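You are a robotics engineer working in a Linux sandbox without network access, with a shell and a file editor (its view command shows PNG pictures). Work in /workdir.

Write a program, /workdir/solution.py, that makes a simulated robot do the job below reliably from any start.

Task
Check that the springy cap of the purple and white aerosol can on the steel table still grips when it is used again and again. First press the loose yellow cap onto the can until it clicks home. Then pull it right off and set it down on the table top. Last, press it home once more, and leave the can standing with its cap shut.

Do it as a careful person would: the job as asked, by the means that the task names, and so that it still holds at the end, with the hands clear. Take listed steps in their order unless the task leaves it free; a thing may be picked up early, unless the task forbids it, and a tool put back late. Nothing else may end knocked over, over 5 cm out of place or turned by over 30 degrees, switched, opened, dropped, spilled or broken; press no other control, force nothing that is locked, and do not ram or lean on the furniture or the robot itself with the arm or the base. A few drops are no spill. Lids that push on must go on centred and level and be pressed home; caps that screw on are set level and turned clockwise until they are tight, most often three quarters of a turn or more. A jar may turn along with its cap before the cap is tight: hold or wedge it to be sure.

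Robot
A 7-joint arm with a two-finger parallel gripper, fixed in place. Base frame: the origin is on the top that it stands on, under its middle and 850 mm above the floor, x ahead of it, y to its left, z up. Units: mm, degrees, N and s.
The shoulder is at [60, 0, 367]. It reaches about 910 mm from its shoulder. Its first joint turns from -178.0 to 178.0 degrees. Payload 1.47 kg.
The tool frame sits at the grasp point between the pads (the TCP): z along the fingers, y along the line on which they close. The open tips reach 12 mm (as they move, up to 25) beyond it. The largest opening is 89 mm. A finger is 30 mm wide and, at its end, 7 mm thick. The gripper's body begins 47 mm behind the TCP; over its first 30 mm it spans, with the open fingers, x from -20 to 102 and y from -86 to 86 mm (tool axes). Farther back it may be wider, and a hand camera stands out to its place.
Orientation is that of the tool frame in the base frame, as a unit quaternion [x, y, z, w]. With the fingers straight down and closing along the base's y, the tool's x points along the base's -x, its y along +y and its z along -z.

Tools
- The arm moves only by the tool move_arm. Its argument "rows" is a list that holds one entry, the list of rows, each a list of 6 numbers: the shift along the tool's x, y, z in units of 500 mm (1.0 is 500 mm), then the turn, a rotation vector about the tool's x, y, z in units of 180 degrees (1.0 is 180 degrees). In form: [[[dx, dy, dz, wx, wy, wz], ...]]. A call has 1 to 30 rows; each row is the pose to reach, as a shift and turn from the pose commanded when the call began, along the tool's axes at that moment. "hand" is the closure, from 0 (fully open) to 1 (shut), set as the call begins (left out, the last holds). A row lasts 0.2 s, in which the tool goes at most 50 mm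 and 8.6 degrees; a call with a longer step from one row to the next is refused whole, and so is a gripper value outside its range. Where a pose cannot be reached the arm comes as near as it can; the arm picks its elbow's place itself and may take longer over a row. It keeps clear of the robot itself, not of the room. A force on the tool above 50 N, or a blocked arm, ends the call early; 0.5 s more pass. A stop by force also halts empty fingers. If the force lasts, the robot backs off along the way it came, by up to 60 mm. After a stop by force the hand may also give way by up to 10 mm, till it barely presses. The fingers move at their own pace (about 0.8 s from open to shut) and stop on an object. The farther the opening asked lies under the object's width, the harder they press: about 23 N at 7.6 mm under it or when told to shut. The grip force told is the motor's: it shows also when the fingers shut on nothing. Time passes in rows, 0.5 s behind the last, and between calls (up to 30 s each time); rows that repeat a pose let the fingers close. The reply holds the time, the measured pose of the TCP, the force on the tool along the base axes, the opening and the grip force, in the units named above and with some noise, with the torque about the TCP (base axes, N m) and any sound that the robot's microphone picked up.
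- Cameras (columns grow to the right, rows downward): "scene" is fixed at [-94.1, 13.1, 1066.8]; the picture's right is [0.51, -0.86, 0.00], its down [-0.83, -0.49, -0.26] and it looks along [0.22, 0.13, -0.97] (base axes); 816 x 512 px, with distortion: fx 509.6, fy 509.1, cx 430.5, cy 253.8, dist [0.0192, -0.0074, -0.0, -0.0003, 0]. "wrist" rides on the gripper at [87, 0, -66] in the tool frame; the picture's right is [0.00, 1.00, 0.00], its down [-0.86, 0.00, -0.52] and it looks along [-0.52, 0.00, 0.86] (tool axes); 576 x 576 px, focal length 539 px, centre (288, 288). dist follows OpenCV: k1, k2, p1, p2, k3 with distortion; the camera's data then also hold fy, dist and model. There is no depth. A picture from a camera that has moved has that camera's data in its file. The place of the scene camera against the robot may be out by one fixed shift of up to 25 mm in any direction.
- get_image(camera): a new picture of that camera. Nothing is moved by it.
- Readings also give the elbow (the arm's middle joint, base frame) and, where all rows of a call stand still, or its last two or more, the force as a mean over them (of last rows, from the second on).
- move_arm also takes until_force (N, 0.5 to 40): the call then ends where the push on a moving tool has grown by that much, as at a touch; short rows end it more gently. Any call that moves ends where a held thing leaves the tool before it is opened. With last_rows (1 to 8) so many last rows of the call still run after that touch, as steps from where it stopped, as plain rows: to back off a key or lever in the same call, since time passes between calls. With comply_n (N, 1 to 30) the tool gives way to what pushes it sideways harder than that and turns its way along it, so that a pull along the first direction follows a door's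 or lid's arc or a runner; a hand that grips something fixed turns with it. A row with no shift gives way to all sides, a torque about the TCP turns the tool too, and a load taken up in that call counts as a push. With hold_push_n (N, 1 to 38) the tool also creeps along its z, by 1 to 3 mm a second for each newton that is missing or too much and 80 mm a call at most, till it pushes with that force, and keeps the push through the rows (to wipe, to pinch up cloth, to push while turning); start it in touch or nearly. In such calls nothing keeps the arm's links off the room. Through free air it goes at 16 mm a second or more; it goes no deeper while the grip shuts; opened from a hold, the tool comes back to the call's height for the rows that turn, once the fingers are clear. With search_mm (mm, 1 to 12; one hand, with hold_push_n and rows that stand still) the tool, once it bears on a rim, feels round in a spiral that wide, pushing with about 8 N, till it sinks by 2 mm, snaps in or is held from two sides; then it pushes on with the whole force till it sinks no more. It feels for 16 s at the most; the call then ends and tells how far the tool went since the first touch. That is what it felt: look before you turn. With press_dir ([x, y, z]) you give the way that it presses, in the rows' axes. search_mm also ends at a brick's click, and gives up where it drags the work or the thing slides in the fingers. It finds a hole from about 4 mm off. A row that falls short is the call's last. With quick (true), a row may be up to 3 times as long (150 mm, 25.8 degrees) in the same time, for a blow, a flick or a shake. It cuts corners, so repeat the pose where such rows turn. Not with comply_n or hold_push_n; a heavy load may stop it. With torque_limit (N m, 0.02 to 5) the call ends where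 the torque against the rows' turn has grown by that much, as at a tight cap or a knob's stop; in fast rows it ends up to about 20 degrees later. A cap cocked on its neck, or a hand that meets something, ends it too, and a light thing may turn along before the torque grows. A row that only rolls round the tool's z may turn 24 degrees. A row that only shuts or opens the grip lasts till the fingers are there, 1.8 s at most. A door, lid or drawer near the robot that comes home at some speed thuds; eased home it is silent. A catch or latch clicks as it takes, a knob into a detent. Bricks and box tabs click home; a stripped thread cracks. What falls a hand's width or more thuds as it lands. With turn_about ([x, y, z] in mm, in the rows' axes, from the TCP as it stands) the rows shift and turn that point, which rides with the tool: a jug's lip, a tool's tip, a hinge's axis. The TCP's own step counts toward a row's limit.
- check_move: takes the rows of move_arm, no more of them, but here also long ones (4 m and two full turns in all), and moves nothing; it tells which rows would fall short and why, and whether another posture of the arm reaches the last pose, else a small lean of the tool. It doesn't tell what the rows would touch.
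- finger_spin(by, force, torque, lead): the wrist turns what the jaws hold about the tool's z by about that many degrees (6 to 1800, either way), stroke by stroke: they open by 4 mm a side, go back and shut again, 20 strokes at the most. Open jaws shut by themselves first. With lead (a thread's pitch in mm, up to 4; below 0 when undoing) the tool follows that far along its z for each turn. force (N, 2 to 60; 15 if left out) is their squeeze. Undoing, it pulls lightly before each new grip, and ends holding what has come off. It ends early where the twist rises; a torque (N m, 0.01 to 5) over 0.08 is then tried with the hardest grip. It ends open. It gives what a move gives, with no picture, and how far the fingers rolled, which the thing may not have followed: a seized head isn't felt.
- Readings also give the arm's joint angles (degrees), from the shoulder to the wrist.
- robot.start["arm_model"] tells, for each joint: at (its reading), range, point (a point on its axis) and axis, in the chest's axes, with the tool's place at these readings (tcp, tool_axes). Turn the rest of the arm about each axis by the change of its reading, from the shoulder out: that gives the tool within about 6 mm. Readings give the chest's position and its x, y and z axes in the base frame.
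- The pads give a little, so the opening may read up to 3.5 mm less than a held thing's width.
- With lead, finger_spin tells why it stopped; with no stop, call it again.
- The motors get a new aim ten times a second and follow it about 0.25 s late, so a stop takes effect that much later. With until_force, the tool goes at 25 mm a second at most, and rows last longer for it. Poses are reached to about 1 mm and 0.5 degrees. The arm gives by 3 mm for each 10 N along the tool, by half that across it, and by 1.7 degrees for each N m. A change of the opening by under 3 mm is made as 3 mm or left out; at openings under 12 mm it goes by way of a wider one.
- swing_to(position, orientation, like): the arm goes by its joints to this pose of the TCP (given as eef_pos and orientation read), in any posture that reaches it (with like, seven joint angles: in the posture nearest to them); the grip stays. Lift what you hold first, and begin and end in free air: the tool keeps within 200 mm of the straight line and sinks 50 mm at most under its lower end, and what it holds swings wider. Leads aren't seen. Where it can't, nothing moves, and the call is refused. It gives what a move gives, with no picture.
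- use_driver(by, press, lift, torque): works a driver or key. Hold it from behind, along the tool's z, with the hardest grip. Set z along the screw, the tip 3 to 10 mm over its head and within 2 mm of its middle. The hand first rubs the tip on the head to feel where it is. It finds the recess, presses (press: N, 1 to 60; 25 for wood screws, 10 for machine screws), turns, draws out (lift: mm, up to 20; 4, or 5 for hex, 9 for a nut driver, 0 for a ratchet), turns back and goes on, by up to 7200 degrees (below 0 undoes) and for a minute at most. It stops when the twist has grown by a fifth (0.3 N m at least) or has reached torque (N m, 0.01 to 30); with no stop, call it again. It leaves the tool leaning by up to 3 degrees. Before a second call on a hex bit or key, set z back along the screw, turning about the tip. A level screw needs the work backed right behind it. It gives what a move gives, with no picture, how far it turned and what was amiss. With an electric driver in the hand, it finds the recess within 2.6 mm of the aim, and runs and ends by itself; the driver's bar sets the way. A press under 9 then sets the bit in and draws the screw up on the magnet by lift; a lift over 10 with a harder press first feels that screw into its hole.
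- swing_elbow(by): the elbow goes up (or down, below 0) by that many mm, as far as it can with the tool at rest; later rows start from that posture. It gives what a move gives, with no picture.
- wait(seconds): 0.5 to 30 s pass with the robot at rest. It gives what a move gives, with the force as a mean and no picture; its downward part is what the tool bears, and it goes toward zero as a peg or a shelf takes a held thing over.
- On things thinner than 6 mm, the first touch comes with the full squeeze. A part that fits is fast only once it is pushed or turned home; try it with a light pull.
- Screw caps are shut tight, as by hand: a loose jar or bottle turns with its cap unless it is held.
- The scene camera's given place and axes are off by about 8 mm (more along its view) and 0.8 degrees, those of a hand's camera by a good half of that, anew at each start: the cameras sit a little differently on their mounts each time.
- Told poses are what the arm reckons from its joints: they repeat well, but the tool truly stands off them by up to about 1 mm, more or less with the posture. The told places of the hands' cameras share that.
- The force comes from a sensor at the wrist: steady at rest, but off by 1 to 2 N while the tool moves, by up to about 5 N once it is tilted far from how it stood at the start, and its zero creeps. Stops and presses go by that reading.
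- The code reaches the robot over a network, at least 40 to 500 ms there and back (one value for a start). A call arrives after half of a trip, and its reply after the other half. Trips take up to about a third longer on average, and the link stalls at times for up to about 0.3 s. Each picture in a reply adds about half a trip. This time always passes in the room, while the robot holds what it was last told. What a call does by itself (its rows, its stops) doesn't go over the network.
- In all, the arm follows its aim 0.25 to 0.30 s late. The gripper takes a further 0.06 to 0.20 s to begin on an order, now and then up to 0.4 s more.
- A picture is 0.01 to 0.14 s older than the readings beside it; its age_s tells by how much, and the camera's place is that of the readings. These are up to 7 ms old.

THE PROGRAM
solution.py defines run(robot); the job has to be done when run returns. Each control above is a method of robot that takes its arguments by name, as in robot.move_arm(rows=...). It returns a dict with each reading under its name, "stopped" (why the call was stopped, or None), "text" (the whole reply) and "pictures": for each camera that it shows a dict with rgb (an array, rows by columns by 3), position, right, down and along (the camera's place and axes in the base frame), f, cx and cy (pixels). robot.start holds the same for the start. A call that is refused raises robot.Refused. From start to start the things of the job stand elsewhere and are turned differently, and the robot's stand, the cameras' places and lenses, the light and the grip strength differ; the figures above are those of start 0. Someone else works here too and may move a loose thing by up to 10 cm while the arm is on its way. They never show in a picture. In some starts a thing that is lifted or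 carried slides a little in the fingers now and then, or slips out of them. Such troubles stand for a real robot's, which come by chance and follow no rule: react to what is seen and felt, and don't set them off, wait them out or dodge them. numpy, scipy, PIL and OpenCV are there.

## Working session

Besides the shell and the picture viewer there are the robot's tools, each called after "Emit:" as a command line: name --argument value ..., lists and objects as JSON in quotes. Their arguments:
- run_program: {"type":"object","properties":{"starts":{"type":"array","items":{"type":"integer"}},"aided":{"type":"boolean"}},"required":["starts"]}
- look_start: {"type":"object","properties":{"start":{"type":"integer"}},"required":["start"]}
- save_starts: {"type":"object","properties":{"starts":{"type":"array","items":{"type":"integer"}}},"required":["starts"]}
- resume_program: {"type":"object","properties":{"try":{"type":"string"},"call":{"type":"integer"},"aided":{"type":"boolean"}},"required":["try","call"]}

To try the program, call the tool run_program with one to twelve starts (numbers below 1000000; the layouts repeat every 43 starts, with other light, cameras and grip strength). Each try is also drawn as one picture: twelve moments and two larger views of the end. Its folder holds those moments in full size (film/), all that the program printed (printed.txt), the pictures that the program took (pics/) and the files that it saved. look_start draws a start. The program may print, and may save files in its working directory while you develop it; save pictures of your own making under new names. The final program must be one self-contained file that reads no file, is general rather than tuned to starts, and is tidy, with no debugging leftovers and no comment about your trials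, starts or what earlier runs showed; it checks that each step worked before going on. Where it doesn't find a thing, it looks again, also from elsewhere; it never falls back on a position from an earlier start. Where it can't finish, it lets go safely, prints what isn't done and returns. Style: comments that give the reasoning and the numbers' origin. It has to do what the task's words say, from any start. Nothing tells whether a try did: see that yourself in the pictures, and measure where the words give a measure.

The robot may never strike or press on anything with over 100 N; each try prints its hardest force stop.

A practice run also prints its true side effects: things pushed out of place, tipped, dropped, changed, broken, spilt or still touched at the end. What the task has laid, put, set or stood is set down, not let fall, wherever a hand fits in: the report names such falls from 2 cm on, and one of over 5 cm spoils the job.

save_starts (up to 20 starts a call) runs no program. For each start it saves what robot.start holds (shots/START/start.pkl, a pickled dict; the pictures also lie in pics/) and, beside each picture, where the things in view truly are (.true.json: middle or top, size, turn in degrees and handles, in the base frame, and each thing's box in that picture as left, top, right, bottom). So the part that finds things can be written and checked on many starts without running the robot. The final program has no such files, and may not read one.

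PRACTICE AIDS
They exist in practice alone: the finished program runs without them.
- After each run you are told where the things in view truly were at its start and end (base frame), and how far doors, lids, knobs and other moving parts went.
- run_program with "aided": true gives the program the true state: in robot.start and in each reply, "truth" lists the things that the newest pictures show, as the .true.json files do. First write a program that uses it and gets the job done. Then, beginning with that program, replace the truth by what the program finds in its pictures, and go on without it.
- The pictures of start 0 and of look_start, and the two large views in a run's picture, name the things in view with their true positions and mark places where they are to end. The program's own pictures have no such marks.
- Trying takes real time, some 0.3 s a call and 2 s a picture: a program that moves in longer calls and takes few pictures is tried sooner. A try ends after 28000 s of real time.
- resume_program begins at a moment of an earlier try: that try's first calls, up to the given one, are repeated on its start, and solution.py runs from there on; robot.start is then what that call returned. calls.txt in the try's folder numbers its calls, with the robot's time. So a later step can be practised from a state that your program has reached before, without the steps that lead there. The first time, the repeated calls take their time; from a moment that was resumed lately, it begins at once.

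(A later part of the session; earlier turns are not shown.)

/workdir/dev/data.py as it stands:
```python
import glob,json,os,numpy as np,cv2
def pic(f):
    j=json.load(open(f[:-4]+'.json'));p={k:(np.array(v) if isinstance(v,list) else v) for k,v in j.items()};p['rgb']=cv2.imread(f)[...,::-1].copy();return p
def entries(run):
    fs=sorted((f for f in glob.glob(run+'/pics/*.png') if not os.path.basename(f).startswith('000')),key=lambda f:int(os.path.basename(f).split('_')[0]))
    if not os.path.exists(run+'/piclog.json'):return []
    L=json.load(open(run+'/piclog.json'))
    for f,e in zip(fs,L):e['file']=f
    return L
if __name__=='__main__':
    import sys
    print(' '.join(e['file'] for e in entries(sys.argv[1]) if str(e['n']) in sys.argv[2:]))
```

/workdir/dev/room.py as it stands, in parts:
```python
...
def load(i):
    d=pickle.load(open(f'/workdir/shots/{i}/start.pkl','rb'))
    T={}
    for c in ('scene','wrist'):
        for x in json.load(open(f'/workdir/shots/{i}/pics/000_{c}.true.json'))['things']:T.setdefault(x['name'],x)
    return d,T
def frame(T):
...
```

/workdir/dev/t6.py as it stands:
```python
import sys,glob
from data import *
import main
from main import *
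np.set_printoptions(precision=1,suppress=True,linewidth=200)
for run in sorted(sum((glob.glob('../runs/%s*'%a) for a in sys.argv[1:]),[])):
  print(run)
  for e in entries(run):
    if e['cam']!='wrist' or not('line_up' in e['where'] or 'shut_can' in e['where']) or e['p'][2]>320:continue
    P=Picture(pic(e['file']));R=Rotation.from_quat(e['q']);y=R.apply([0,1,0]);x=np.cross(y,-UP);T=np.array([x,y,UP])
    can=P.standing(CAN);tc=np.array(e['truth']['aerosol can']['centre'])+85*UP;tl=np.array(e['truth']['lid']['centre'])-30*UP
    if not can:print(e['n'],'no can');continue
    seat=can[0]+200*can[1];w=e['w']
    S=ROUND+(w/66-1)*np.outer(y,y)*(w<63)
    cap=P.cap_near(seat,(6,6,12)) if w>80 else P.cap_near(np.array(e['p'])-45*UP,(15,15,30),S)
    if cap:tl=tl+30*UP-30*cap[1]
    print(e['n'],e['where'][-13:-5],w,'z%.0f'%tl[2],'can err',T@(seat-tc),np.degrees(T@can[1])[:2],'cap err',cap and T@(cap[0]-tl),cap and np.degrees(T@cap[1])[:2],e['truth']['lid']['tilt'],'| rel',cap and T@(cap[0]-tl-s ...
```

View /workdir/dev/m.jpg

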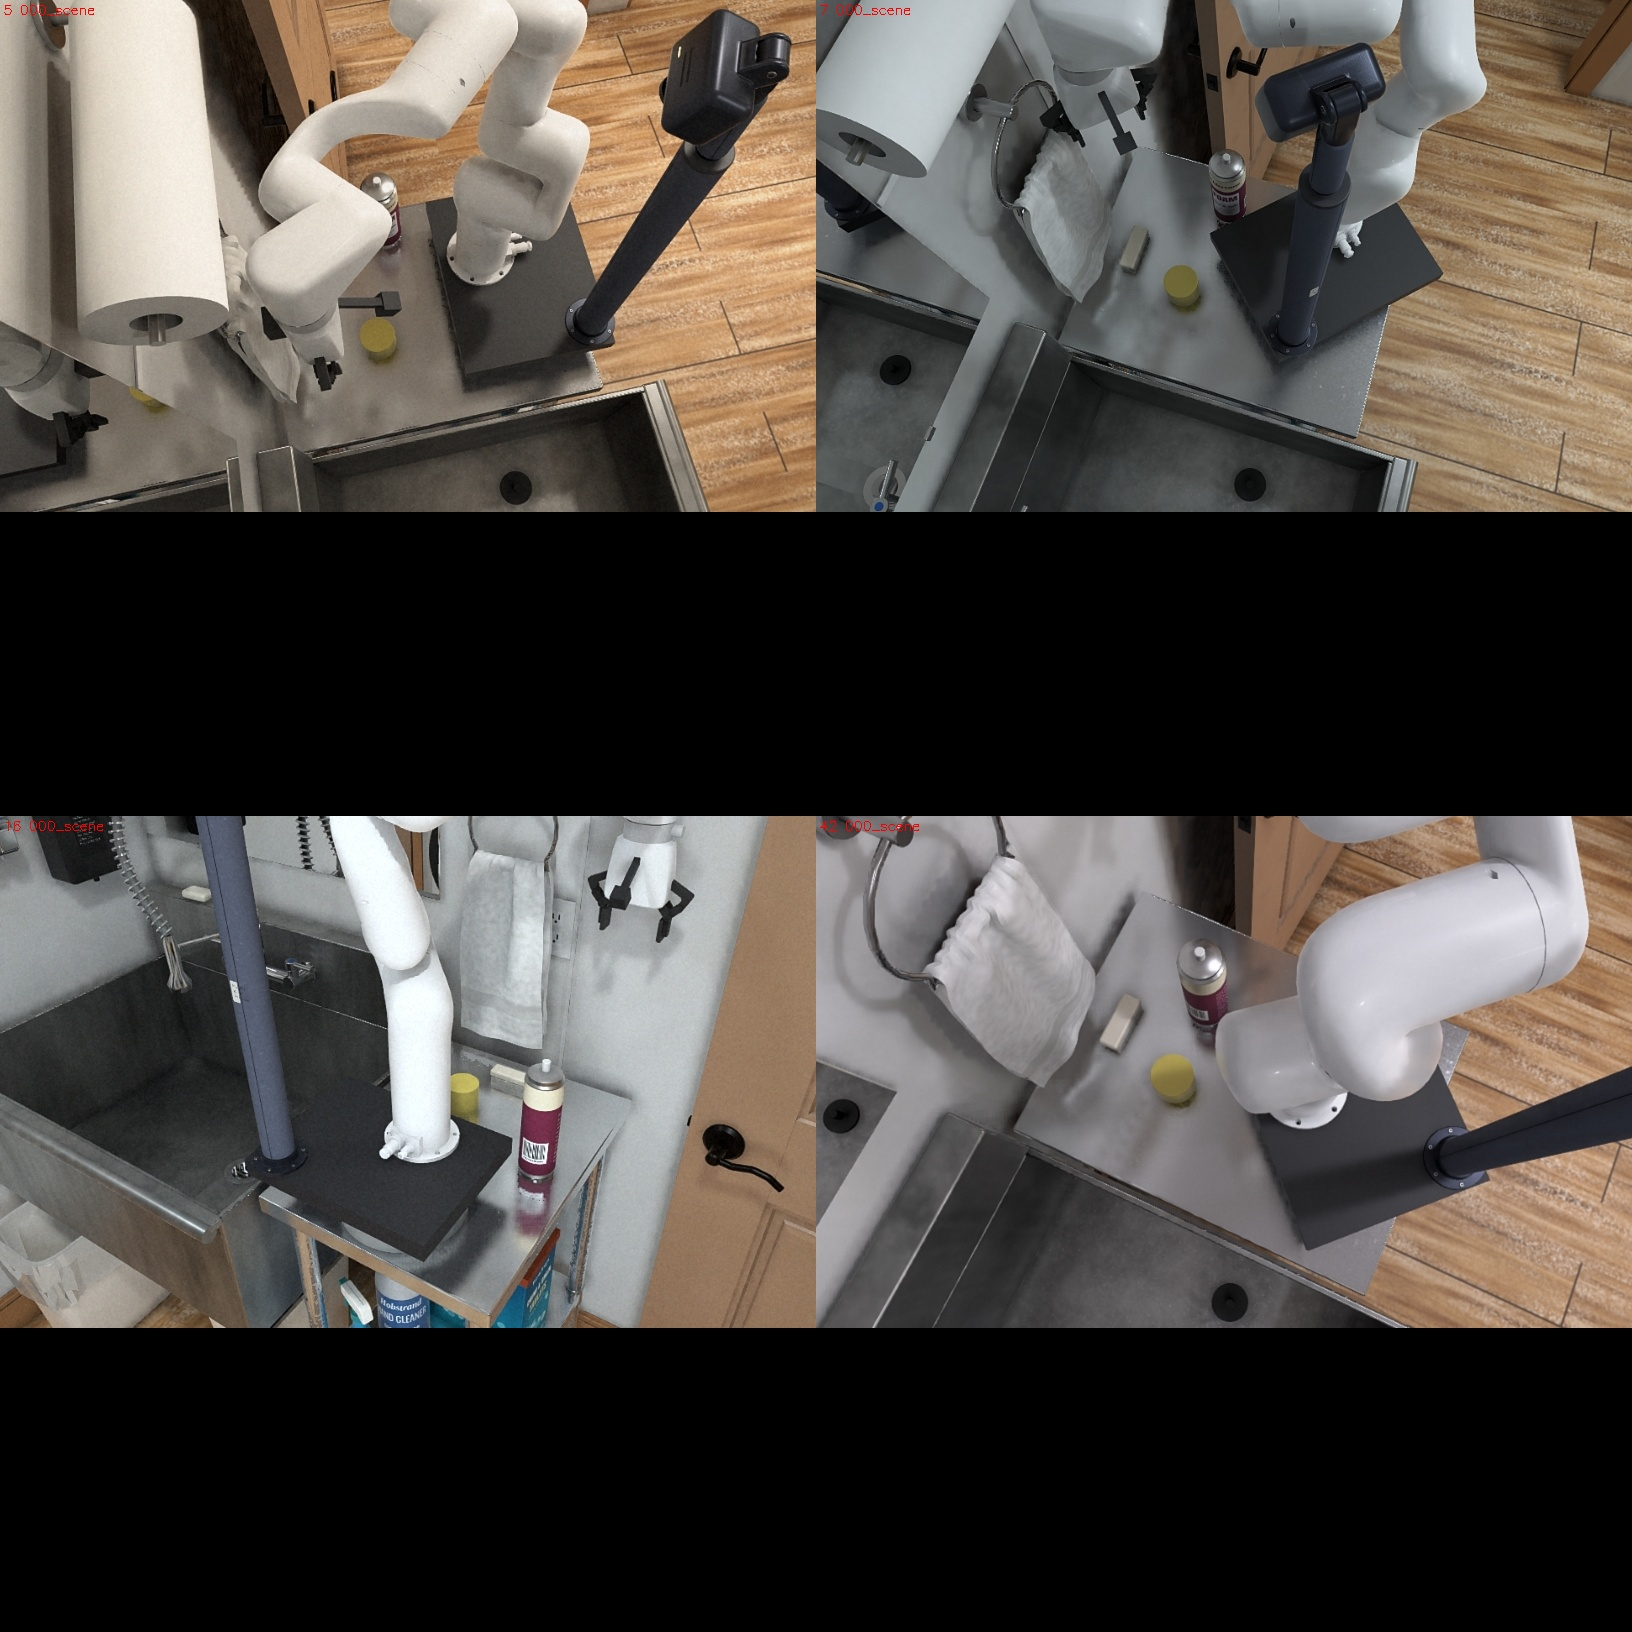

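```bash
cd /workdir/dev; python t6.py 039_start{2,22,10,27} | cut -c1-150; python - <<'EOF'
from room import *
def ray(i,px):
    d,T=load(i);o,R,a=frame(T);p=d['pictures']['scene'];v=np.array(p['along'])+(px[0]-p['cx'])/p['f']*np.array(p['right'])+(px[1]-p['cy'])/p['f']*np.array(p['down'])
    e=np.array(p['position']);return np.r_[(e[:2]-o)@R,e[2]],np.r_[v[:2]@R,v[2]]/np.linalg.norm(v)
def tri(*rs):
    A=sum(np.eye(3)-np.outer(v,v) for e,v in rs);b=sum((np.eye(3)-np.outer(v,v))@e for e,v in rs);return np.linalg.solve(A,b).round()
print('roll end',tri(ray(5,(152,325)),ray(7,(40,150))),'ring top',tri(ray(7,(182,108)),ray(42,(62,22))))
EOF
```

```text
../runs/039_start10
17 /line_up 56.8 z253 can err [-1.8  2.6  3. ] [0.2 0.8] cap err [-2.1  3.4  2.6] [-0.3  0.6] 0 | rel [-0.3  0.9 -0.4]
19 /line_up 64.8 z220 can err [-2.   2.6  2.6] [0.2 0.5] cap err [-3.5  3.4  1. ] [0.2 0.3] 0 | rel [-1.5  0.8 -1.6]
23 shut_can 88.8 z200 can err [-1.8  2.3  2.7] [0.1 0.3] cap err [-3.4  2.6 -0.4] [0.5 0.1] 0 | rel [-1.5  0.2 -3.1]
66 shut_can 88.8 z200 can err [-2.1  2.1  2.5] [0.1 0.5] cap err [-3.8  2.4 -0.8] [0.4 0.4] 0 | rel [-1.6  0.3 -3.4]
108 shut_can 88.8 z200 can err [-1.8  1.8  3. ] [0.1 0.4] cap err [-3.4  2.1 -0.5] [0.4 0.2] 0 | rel [-1.6  0.3 -3.4]
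158 /line_up 56.0 z252 can err [-1.8  2.9  3.1] [0.1 0.3] cap err [-1.4  3.4  3.3] [-0.7  0.5] 0 | rel [0.4 0.5 0.2]
160 /line_up 64.4 z219 can err [-2.1  3.   2.5] [0.2 0.5] cap err [-3.3  3.1  0.9] [-0.6  0.3] 1 | rel [-1.2  0.2 -1.5]
162 /line_up 64.4 z220 can err [-2.1  3.2  2.4] [0.1 0.5] cap err [-3.8  3.3  0.8] [-0.6  0.4] 1 | rel [-1.7  0.1 -1.6]
166 shut_can 88.4 z200 can err [-1.7  2.6  3.3] [0.1 0.4] cap err [-3.3  3.  -0.4] [0.5 0.3] 0 | rel [-1.7  0.3 -3.7]
173 shut_can 88.4 z200 can err [-1.8  2.6  2.8] [0.1 0.8] cap err [-3.3  2.9 -0.4] [0.8 0.4] 0 | rel [-1.5  0.3 -3.2]
184 shut_can 88.8 z200 can err [-2.   2.2  2.4] [0.1 0.5] cap err [-3.4  2.4 -0.5] [0.6 0.3] 0 | rel [-1.4  0.2 -2.9]
../runs/039_start2
23 /line_up 55.1 z254 can err [ 1.5 -4.9 -0.5] [-0.  0.] cap err [ 2.  -4.2  1.8] [-0.7 -0. ] 0 | rel [0.5 0.7 2.3]
25 /line_up 64.4 z218 can err [ 1.6 -4.9 -0.6] [0.1 0.3] cap err [-0.3 -4.7 -2.3] [0.2 0.1] 0 | rel [-1.8  0.1 -1.6]
27 /line_up 64.4 z219 can err [ 1.3 -4.7 -0.7] [0.1 0.3] cap err [ 0.2 -4.2 -1.6] [0.1 0.1] 0 | rel [-1.1  0.5 -0.9]
31 shut_can 88.4 z200 can err [ 0.9 -4.2 -0.4] [-0. -0.] cap err [-0.5 -4.2 -2.9] [ 0.4 -0.1] 0 | rel [-1.4  0.1 -2.4]
63 /line_up 55.7 z254 can err [ 1.1 -4.3 -0.6] [-0.   0.5] cap err [ 1.9 -4.1  0.8] [-0.5  0.2] 0 | rel [0.8 0.1 1.4]
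65 /line_up 64.4 z219 can err [ 1.1 -4.2 -0.4] [0.1 0.2] cap err [ 0.4 -4.4 -1.9] [-0.4  0.1] 0 | rel [-0.7 -0.3 -1.4]
67 /line_up 64.4 z220 can err [ 1.1 -4.  -0.4] [0.  0.2] cap err [-0.3 -4.3 -2.2] [-0.3  0.2] 0 | rel [-1.4 -0.3 -1.8]
71 shut_can 88.4 z200 can err [ 0.9 -4.3 -0.7] [-0.1  0.1] cap err [-0.3 -4.2 -3. ] [0.4 0.1] 0 | rel [-1.2  0.  -2.4]
../runs/039_start22
19 /line_up 56.0 z251 can err [ 6.2 -1.5  5.6] [ 0.  -0.5] cap err [ 3.3 -1.9  3.4] [-4.3 -0.2] 0 | rel [-2.9 -0.4 -2.2]
21 no can
29 /line_up 56.3 z250 can err [ 6.5 -1.4  5.8] [ 0.1 -0.2] cap err [ 3.3 -2.4  2.9] [-3.4 -0. ] 0 | rel [-3.2 -1.1 -2.9]
31 /line_up 65.3 z223 can err [ 6.9 -1.5  6.5] [ 0.3 -0.4] cap err [ 3.8 -1.4  3.5] [-2.1  1. ] 0 | rel [-3.2  0.2 -3.1]
35 shut_can 89.0 z200 can err [ 6.2 -1.1  4.5] [-0.  -0.3] cap err [ 6.  -1.3  4.8] [ 0.8 -0.4] 0 | rel [-0.3 -0.2  0.3]
85 /line_up 56.0 z249 can err [ 6.7 -0.5  6.9] [ 0.3 -0.4] cap err [ 6.2 -0.8  7.7] [-0.6 -0.5] 0 | rel [-0.5 -0.3  0.8]
87 /line_up 64.6 z219 can err [ 7.3 -0.9  8.1] [ 0.3 -0.3] cap err [ 5.3 -0.8  6.4] [-0.3 -0.5] 0 | rel [-1.9  0.1 -1.7]
89 /line_up 64.6 z219 can err [ 7.3 -0.5  8. ] [ 0.3 -0.4] cap err [ 5.3 -1.   6.2] [-0.1 -0.6] 0 | rel [-2.  -0.4 -1.8]
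93 shut_can 89.0 z200 can err [ 6.6 -0.1  6.6] [ 0.3 -0.4] cap err [ 5.9 -0.3  5.1] [ 0.9 -0.4] 0 | rel [-0.7 -0.2 -1.5]
115 shut_can 88.3 z200 can err [ 5.9 -1.4  5.5] [0.1 0. ] cap err [ 5.3 -1.5  5.1] [ 0.8 -0.1] 0 | rel [-0.6 -0.1 -0.4]
../runs/039_start22
19 /line_up 56.0 z251 can err [ 6.2 -1.5  5.6] [ 0.  -0.5] cap err [ 3.3 -1.9  3.4] [-4.3 -0.2] 0 | rel [-2.9 -0.4 -2.2]
21 no can
29 /line_up 56.3 z250 can err [ 6.5 -1.4  5.8] [ 0.1 -0.2] cap err [ 3.3 -2.4  2.9] [-3.4 -0. ] 0 | rel [-3.2 -1.1 -2.9]
31 /line_up 65.3 z223 can err [ 6.9 -1.5  6.5] [ 0.3 -0.4] cap err [ 3.8 -1.4  3.5] [-2.1  1. ] 0 | rel [-3.2  0.2 -3.1]
35 shut_can 89.0 z200 can err [ 6.2 -1.1  4.5] [-0.  -0.3] cap err [ 6.  -1.3  4.8] [ 0.8 -0.4] 0 | rel [-0.3 -0.2  0.3]
85 /line_up 56.0 z249 can err [ 6.7 -0.5  6.9] [ 0.3 -0.4] cap err [ 6.2 -0.8  7.7] [-0.6 -0.5] 0 | rel [-0.5 -0.3  0.8]
87 /line_up 64.6 z219 can err [ 7.3 -0.9  8.1] [ 0.3 -0.3] cap err [ 5.3 -0.8  6.4] [-0.3 -0.5] 0 | rel [-1.9  0.1 -1.7]
89 /line_up 64.6 z219 can err [ 7.3 -0.5  8. ] [ 0.3 -0.4] cap err [ 5.3 -1.   6.2] [-0.1 -0.6] 0 | rel [-2.  -0.4 -1.8]
93 shut_can 89.0 z200 can err [ 6.6 -0.1  6.6] [ 0.3 -0.4] cap err [ 5.9 -0.3  5.1] [ 0.9 -0.4] 0 | rel [-0.7 -0.2 -1.5]
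115 shut_can 88.3 z200 can err [ 5.9 -1.4  5.5] [0.1 0. ] cap err [ 5.3 -1.5  5.1] [ 0.8 -0.1] 0 | rel [-0.6 -0.1 -0.4]
../runs/039_start27
18 /line_up 56.1 z246 can err [3.6 4.6 5.6] [0.5 0.4] cap err [6.9 4.9 8.9] [13.5  0.3] 13 | rel [3.3 0.3 3.4]
20 /line_up 64.4 z250 can err [3.1 5.7 5.8] [0.9 2. ] cap err [3.7 5.1 5.5] [4.4 0.6] 4 | rel [ 0.6 -0.7 -0.3]
22 /line_up 64.4 z217 can err [3.2 4.8 6.1] [0.9 1.6] cap err [3.6 5.4 5.7] [4.1 0.4] 3 | rel [ 0.5  0.7 -0.4]
28 /line_up 64.4 z250 can err [3.4 4.6 5.4] [0.5 0.3] cap err [4.1 5.5 4.7] [13.3  0.2] 12 | rel [ 0.7  0.9 -0.7]
30 /line_up 64.4 z249 can err [2.8 4.7 6. ] [0.7 0.2] cap err [4.2 5.2 5.1] [4.3 0.3] 3 | rel [ 1.4  0.5 -0.9]
32 /line_up 64.4 z219 can err [2.8 4.7 6.4] [0.7 0.4] cap err [3.6 4.9 5.8] [4.4 0.3] 4 | rel [ 0.8  0.2 -0.6]
36 shut_can 88.8 z200 can err [3.7 4.7 5.1] [0.4 0.2] cap err [3.6 5.  3.9] [1.4 0.4] 0 | rel [-0.1  0.3 -1.3]
52 shut_can 88.8 z200 can err [2.9 4.9 5.9] [0.6 0.4] cap err [2.5 5.3 4.2] [1.4 0.4] 0 | rel [-0.4  0.4 -1.8]
../runs/039_start27
18 /line_up 56.1 z246 can err [3.6 4.6 5.6] [0.5 0.4] cap err [6.9 4.9 8.9] [13.5  0.3] 13 | rel [3.3 0.3 3.4]
20 /line_up 64.4 z250 can err [3.1 5.7 5.8] [0.9 2. ] cap err [3.7 5.1 5.5] [4.4 0.6] 4 | rel [ 0.6 -0.7 -0.3]
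22 /line_up 64.4 z217 can err [3.2 4.8 6.1] [0.9 1.6] cap err [3.6 5.4 5.7] [4.1 0.4] 3 | rel [ 0.5  0.7 -0.4]
28 /line_up 64.4 z250 can err [3.4 4.6 5.4] [0.5 0.3] cap err [4.1 5.5 4.7] [13.3  0.2] 12 | rel [ 0.7  0.9 -0.7]
30 /line_up 64.4 z249 can err [2.8 4.7 6. ] [0.7 0.2] cap err [4.2 5.2 5.1] [4.3 0.3] 3 | rel [ 1.4  0.5 -0.9]
32 /line_up 64.4 z219 can err [2.8 4.7 6.4] [0.7 0.4] cap err [3.6 4.9 5.8] [4.4 0.3] 4 | rel [ 0.8  0.2 -0.6]
36 shut_can 88.8 z200 can err [3.7 4.7 5.1] [0.4 0.2] cap err [3.6 5.  3.9] [1.4 0.4] 0 | rel [-0.1  0.3 -1.3]
52 shut_can 88.8 z200 can err [2.9 4.9 5.9] [0.6 0.4] cap err [2.5 5.3 4.2] [1.4 0.4] 0 | rel [-0.4  0.4 -1.8]
roll end [-178.  137.  840.] ring top [-13. 165. 617.]
```

```bash
cd /workdir/dev; python ov.py 039_start22:19,21; sed -n 44,77p ../runs/039_start3/printed.txt | cut -c1-100 | grep rub
```

```text
039_start22 19 (array([279.2, -96.2,   5.6]), array([-0.,  0.,  1.])) (array([266.7, -99.1, 254.5]), array([-0. , -0.1,  1. ])) (array([ 280., -100.,    0.]), np.float64(0.43050290486126236)) (array([ -80., -432.,    0.]), np.float64(0.31061383336782455)) [([277.0, -102.0, 115.0], 0), ([266.0, -105.0, 281.0], 0)]
039_start22 21 None (array([279. , -95.9, 254.6]), array([-0., -0.,  1.])) (array([ 276., -116.,    0.]), np.float64(0.2166193077262019)) (array([  60., -344.,    0.]), np.float64(0.30052655637264253)) [([277.0, -102.0, 115.0], 0), ([279.0, -100.0, 282.0], 4)]
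59 t101 pull_cap/rub/stand_can [176.7 128.1 236.1] F [ 0.3 -0.3 -3.4] w 64.6  stopped in row 6: the 
60 t103 pull_cap/rub [176.3 128.2 240.1] F [ 0.1 -0.2 -5.3] w 64.6   
61 t106 pull_cap/rub [172.5 128.1 249.7] F [ 0.1 -0.2 -5.1] w 64.6   
62 t108 pull_cap/rub [176.4 127.7 239.8] F [ 0.  -0.6 -5.1] w 64.6   
63 t111 pull_cap/rub [170.8 128.  249.6] F [ 0.1 -0.3 -5.3] w 64.6   
64 t112 pull_cap/rub [174.6 128.2 239.6] F [ 0.  -0.3 -5.2] w 64.6   
65 t116 pull_cap/rub [168.4 128.  249.8] F [ 0.1 -0.1 -5.5] w 64.6   
66 t117 pull_cap/rub [172.2 127.9 239.8] F [ 0.1 -0.3 -5.1] w 64.6   
67 t121 pull_cap/rub [166.1 128.1 249.7] F [ 0.1 -0.2 -5.5] w 64.6   
68 t122 pull_cap/rub [171.  128.1 239.5] F [ 0.1 -0.3 -5.1] w 64.6   
69 t126 pull_cap/rub [164.1 128.2 250.1] F [ 1.1 -0.2 -5.5] w 64.6   
70 t128 pull_cap/rub [168.2 127.7 239.5] F [ 0.2 -0.1 -5.3] w 64.6   
71 t131 pull_cap/rub [163.6 127.3 248.9] F [ 2.  -0.2 -6.5] w 64.6   
72 t132 pull_cap/rub [167.3 127.3 239.3] F [-0.3 -0.3 -5.5] w 64.6   
73 t135 pull_cap/rub [162.8 127.7 249.2] F [ 2.5 -0.3 -6.7] w 64.6   
```

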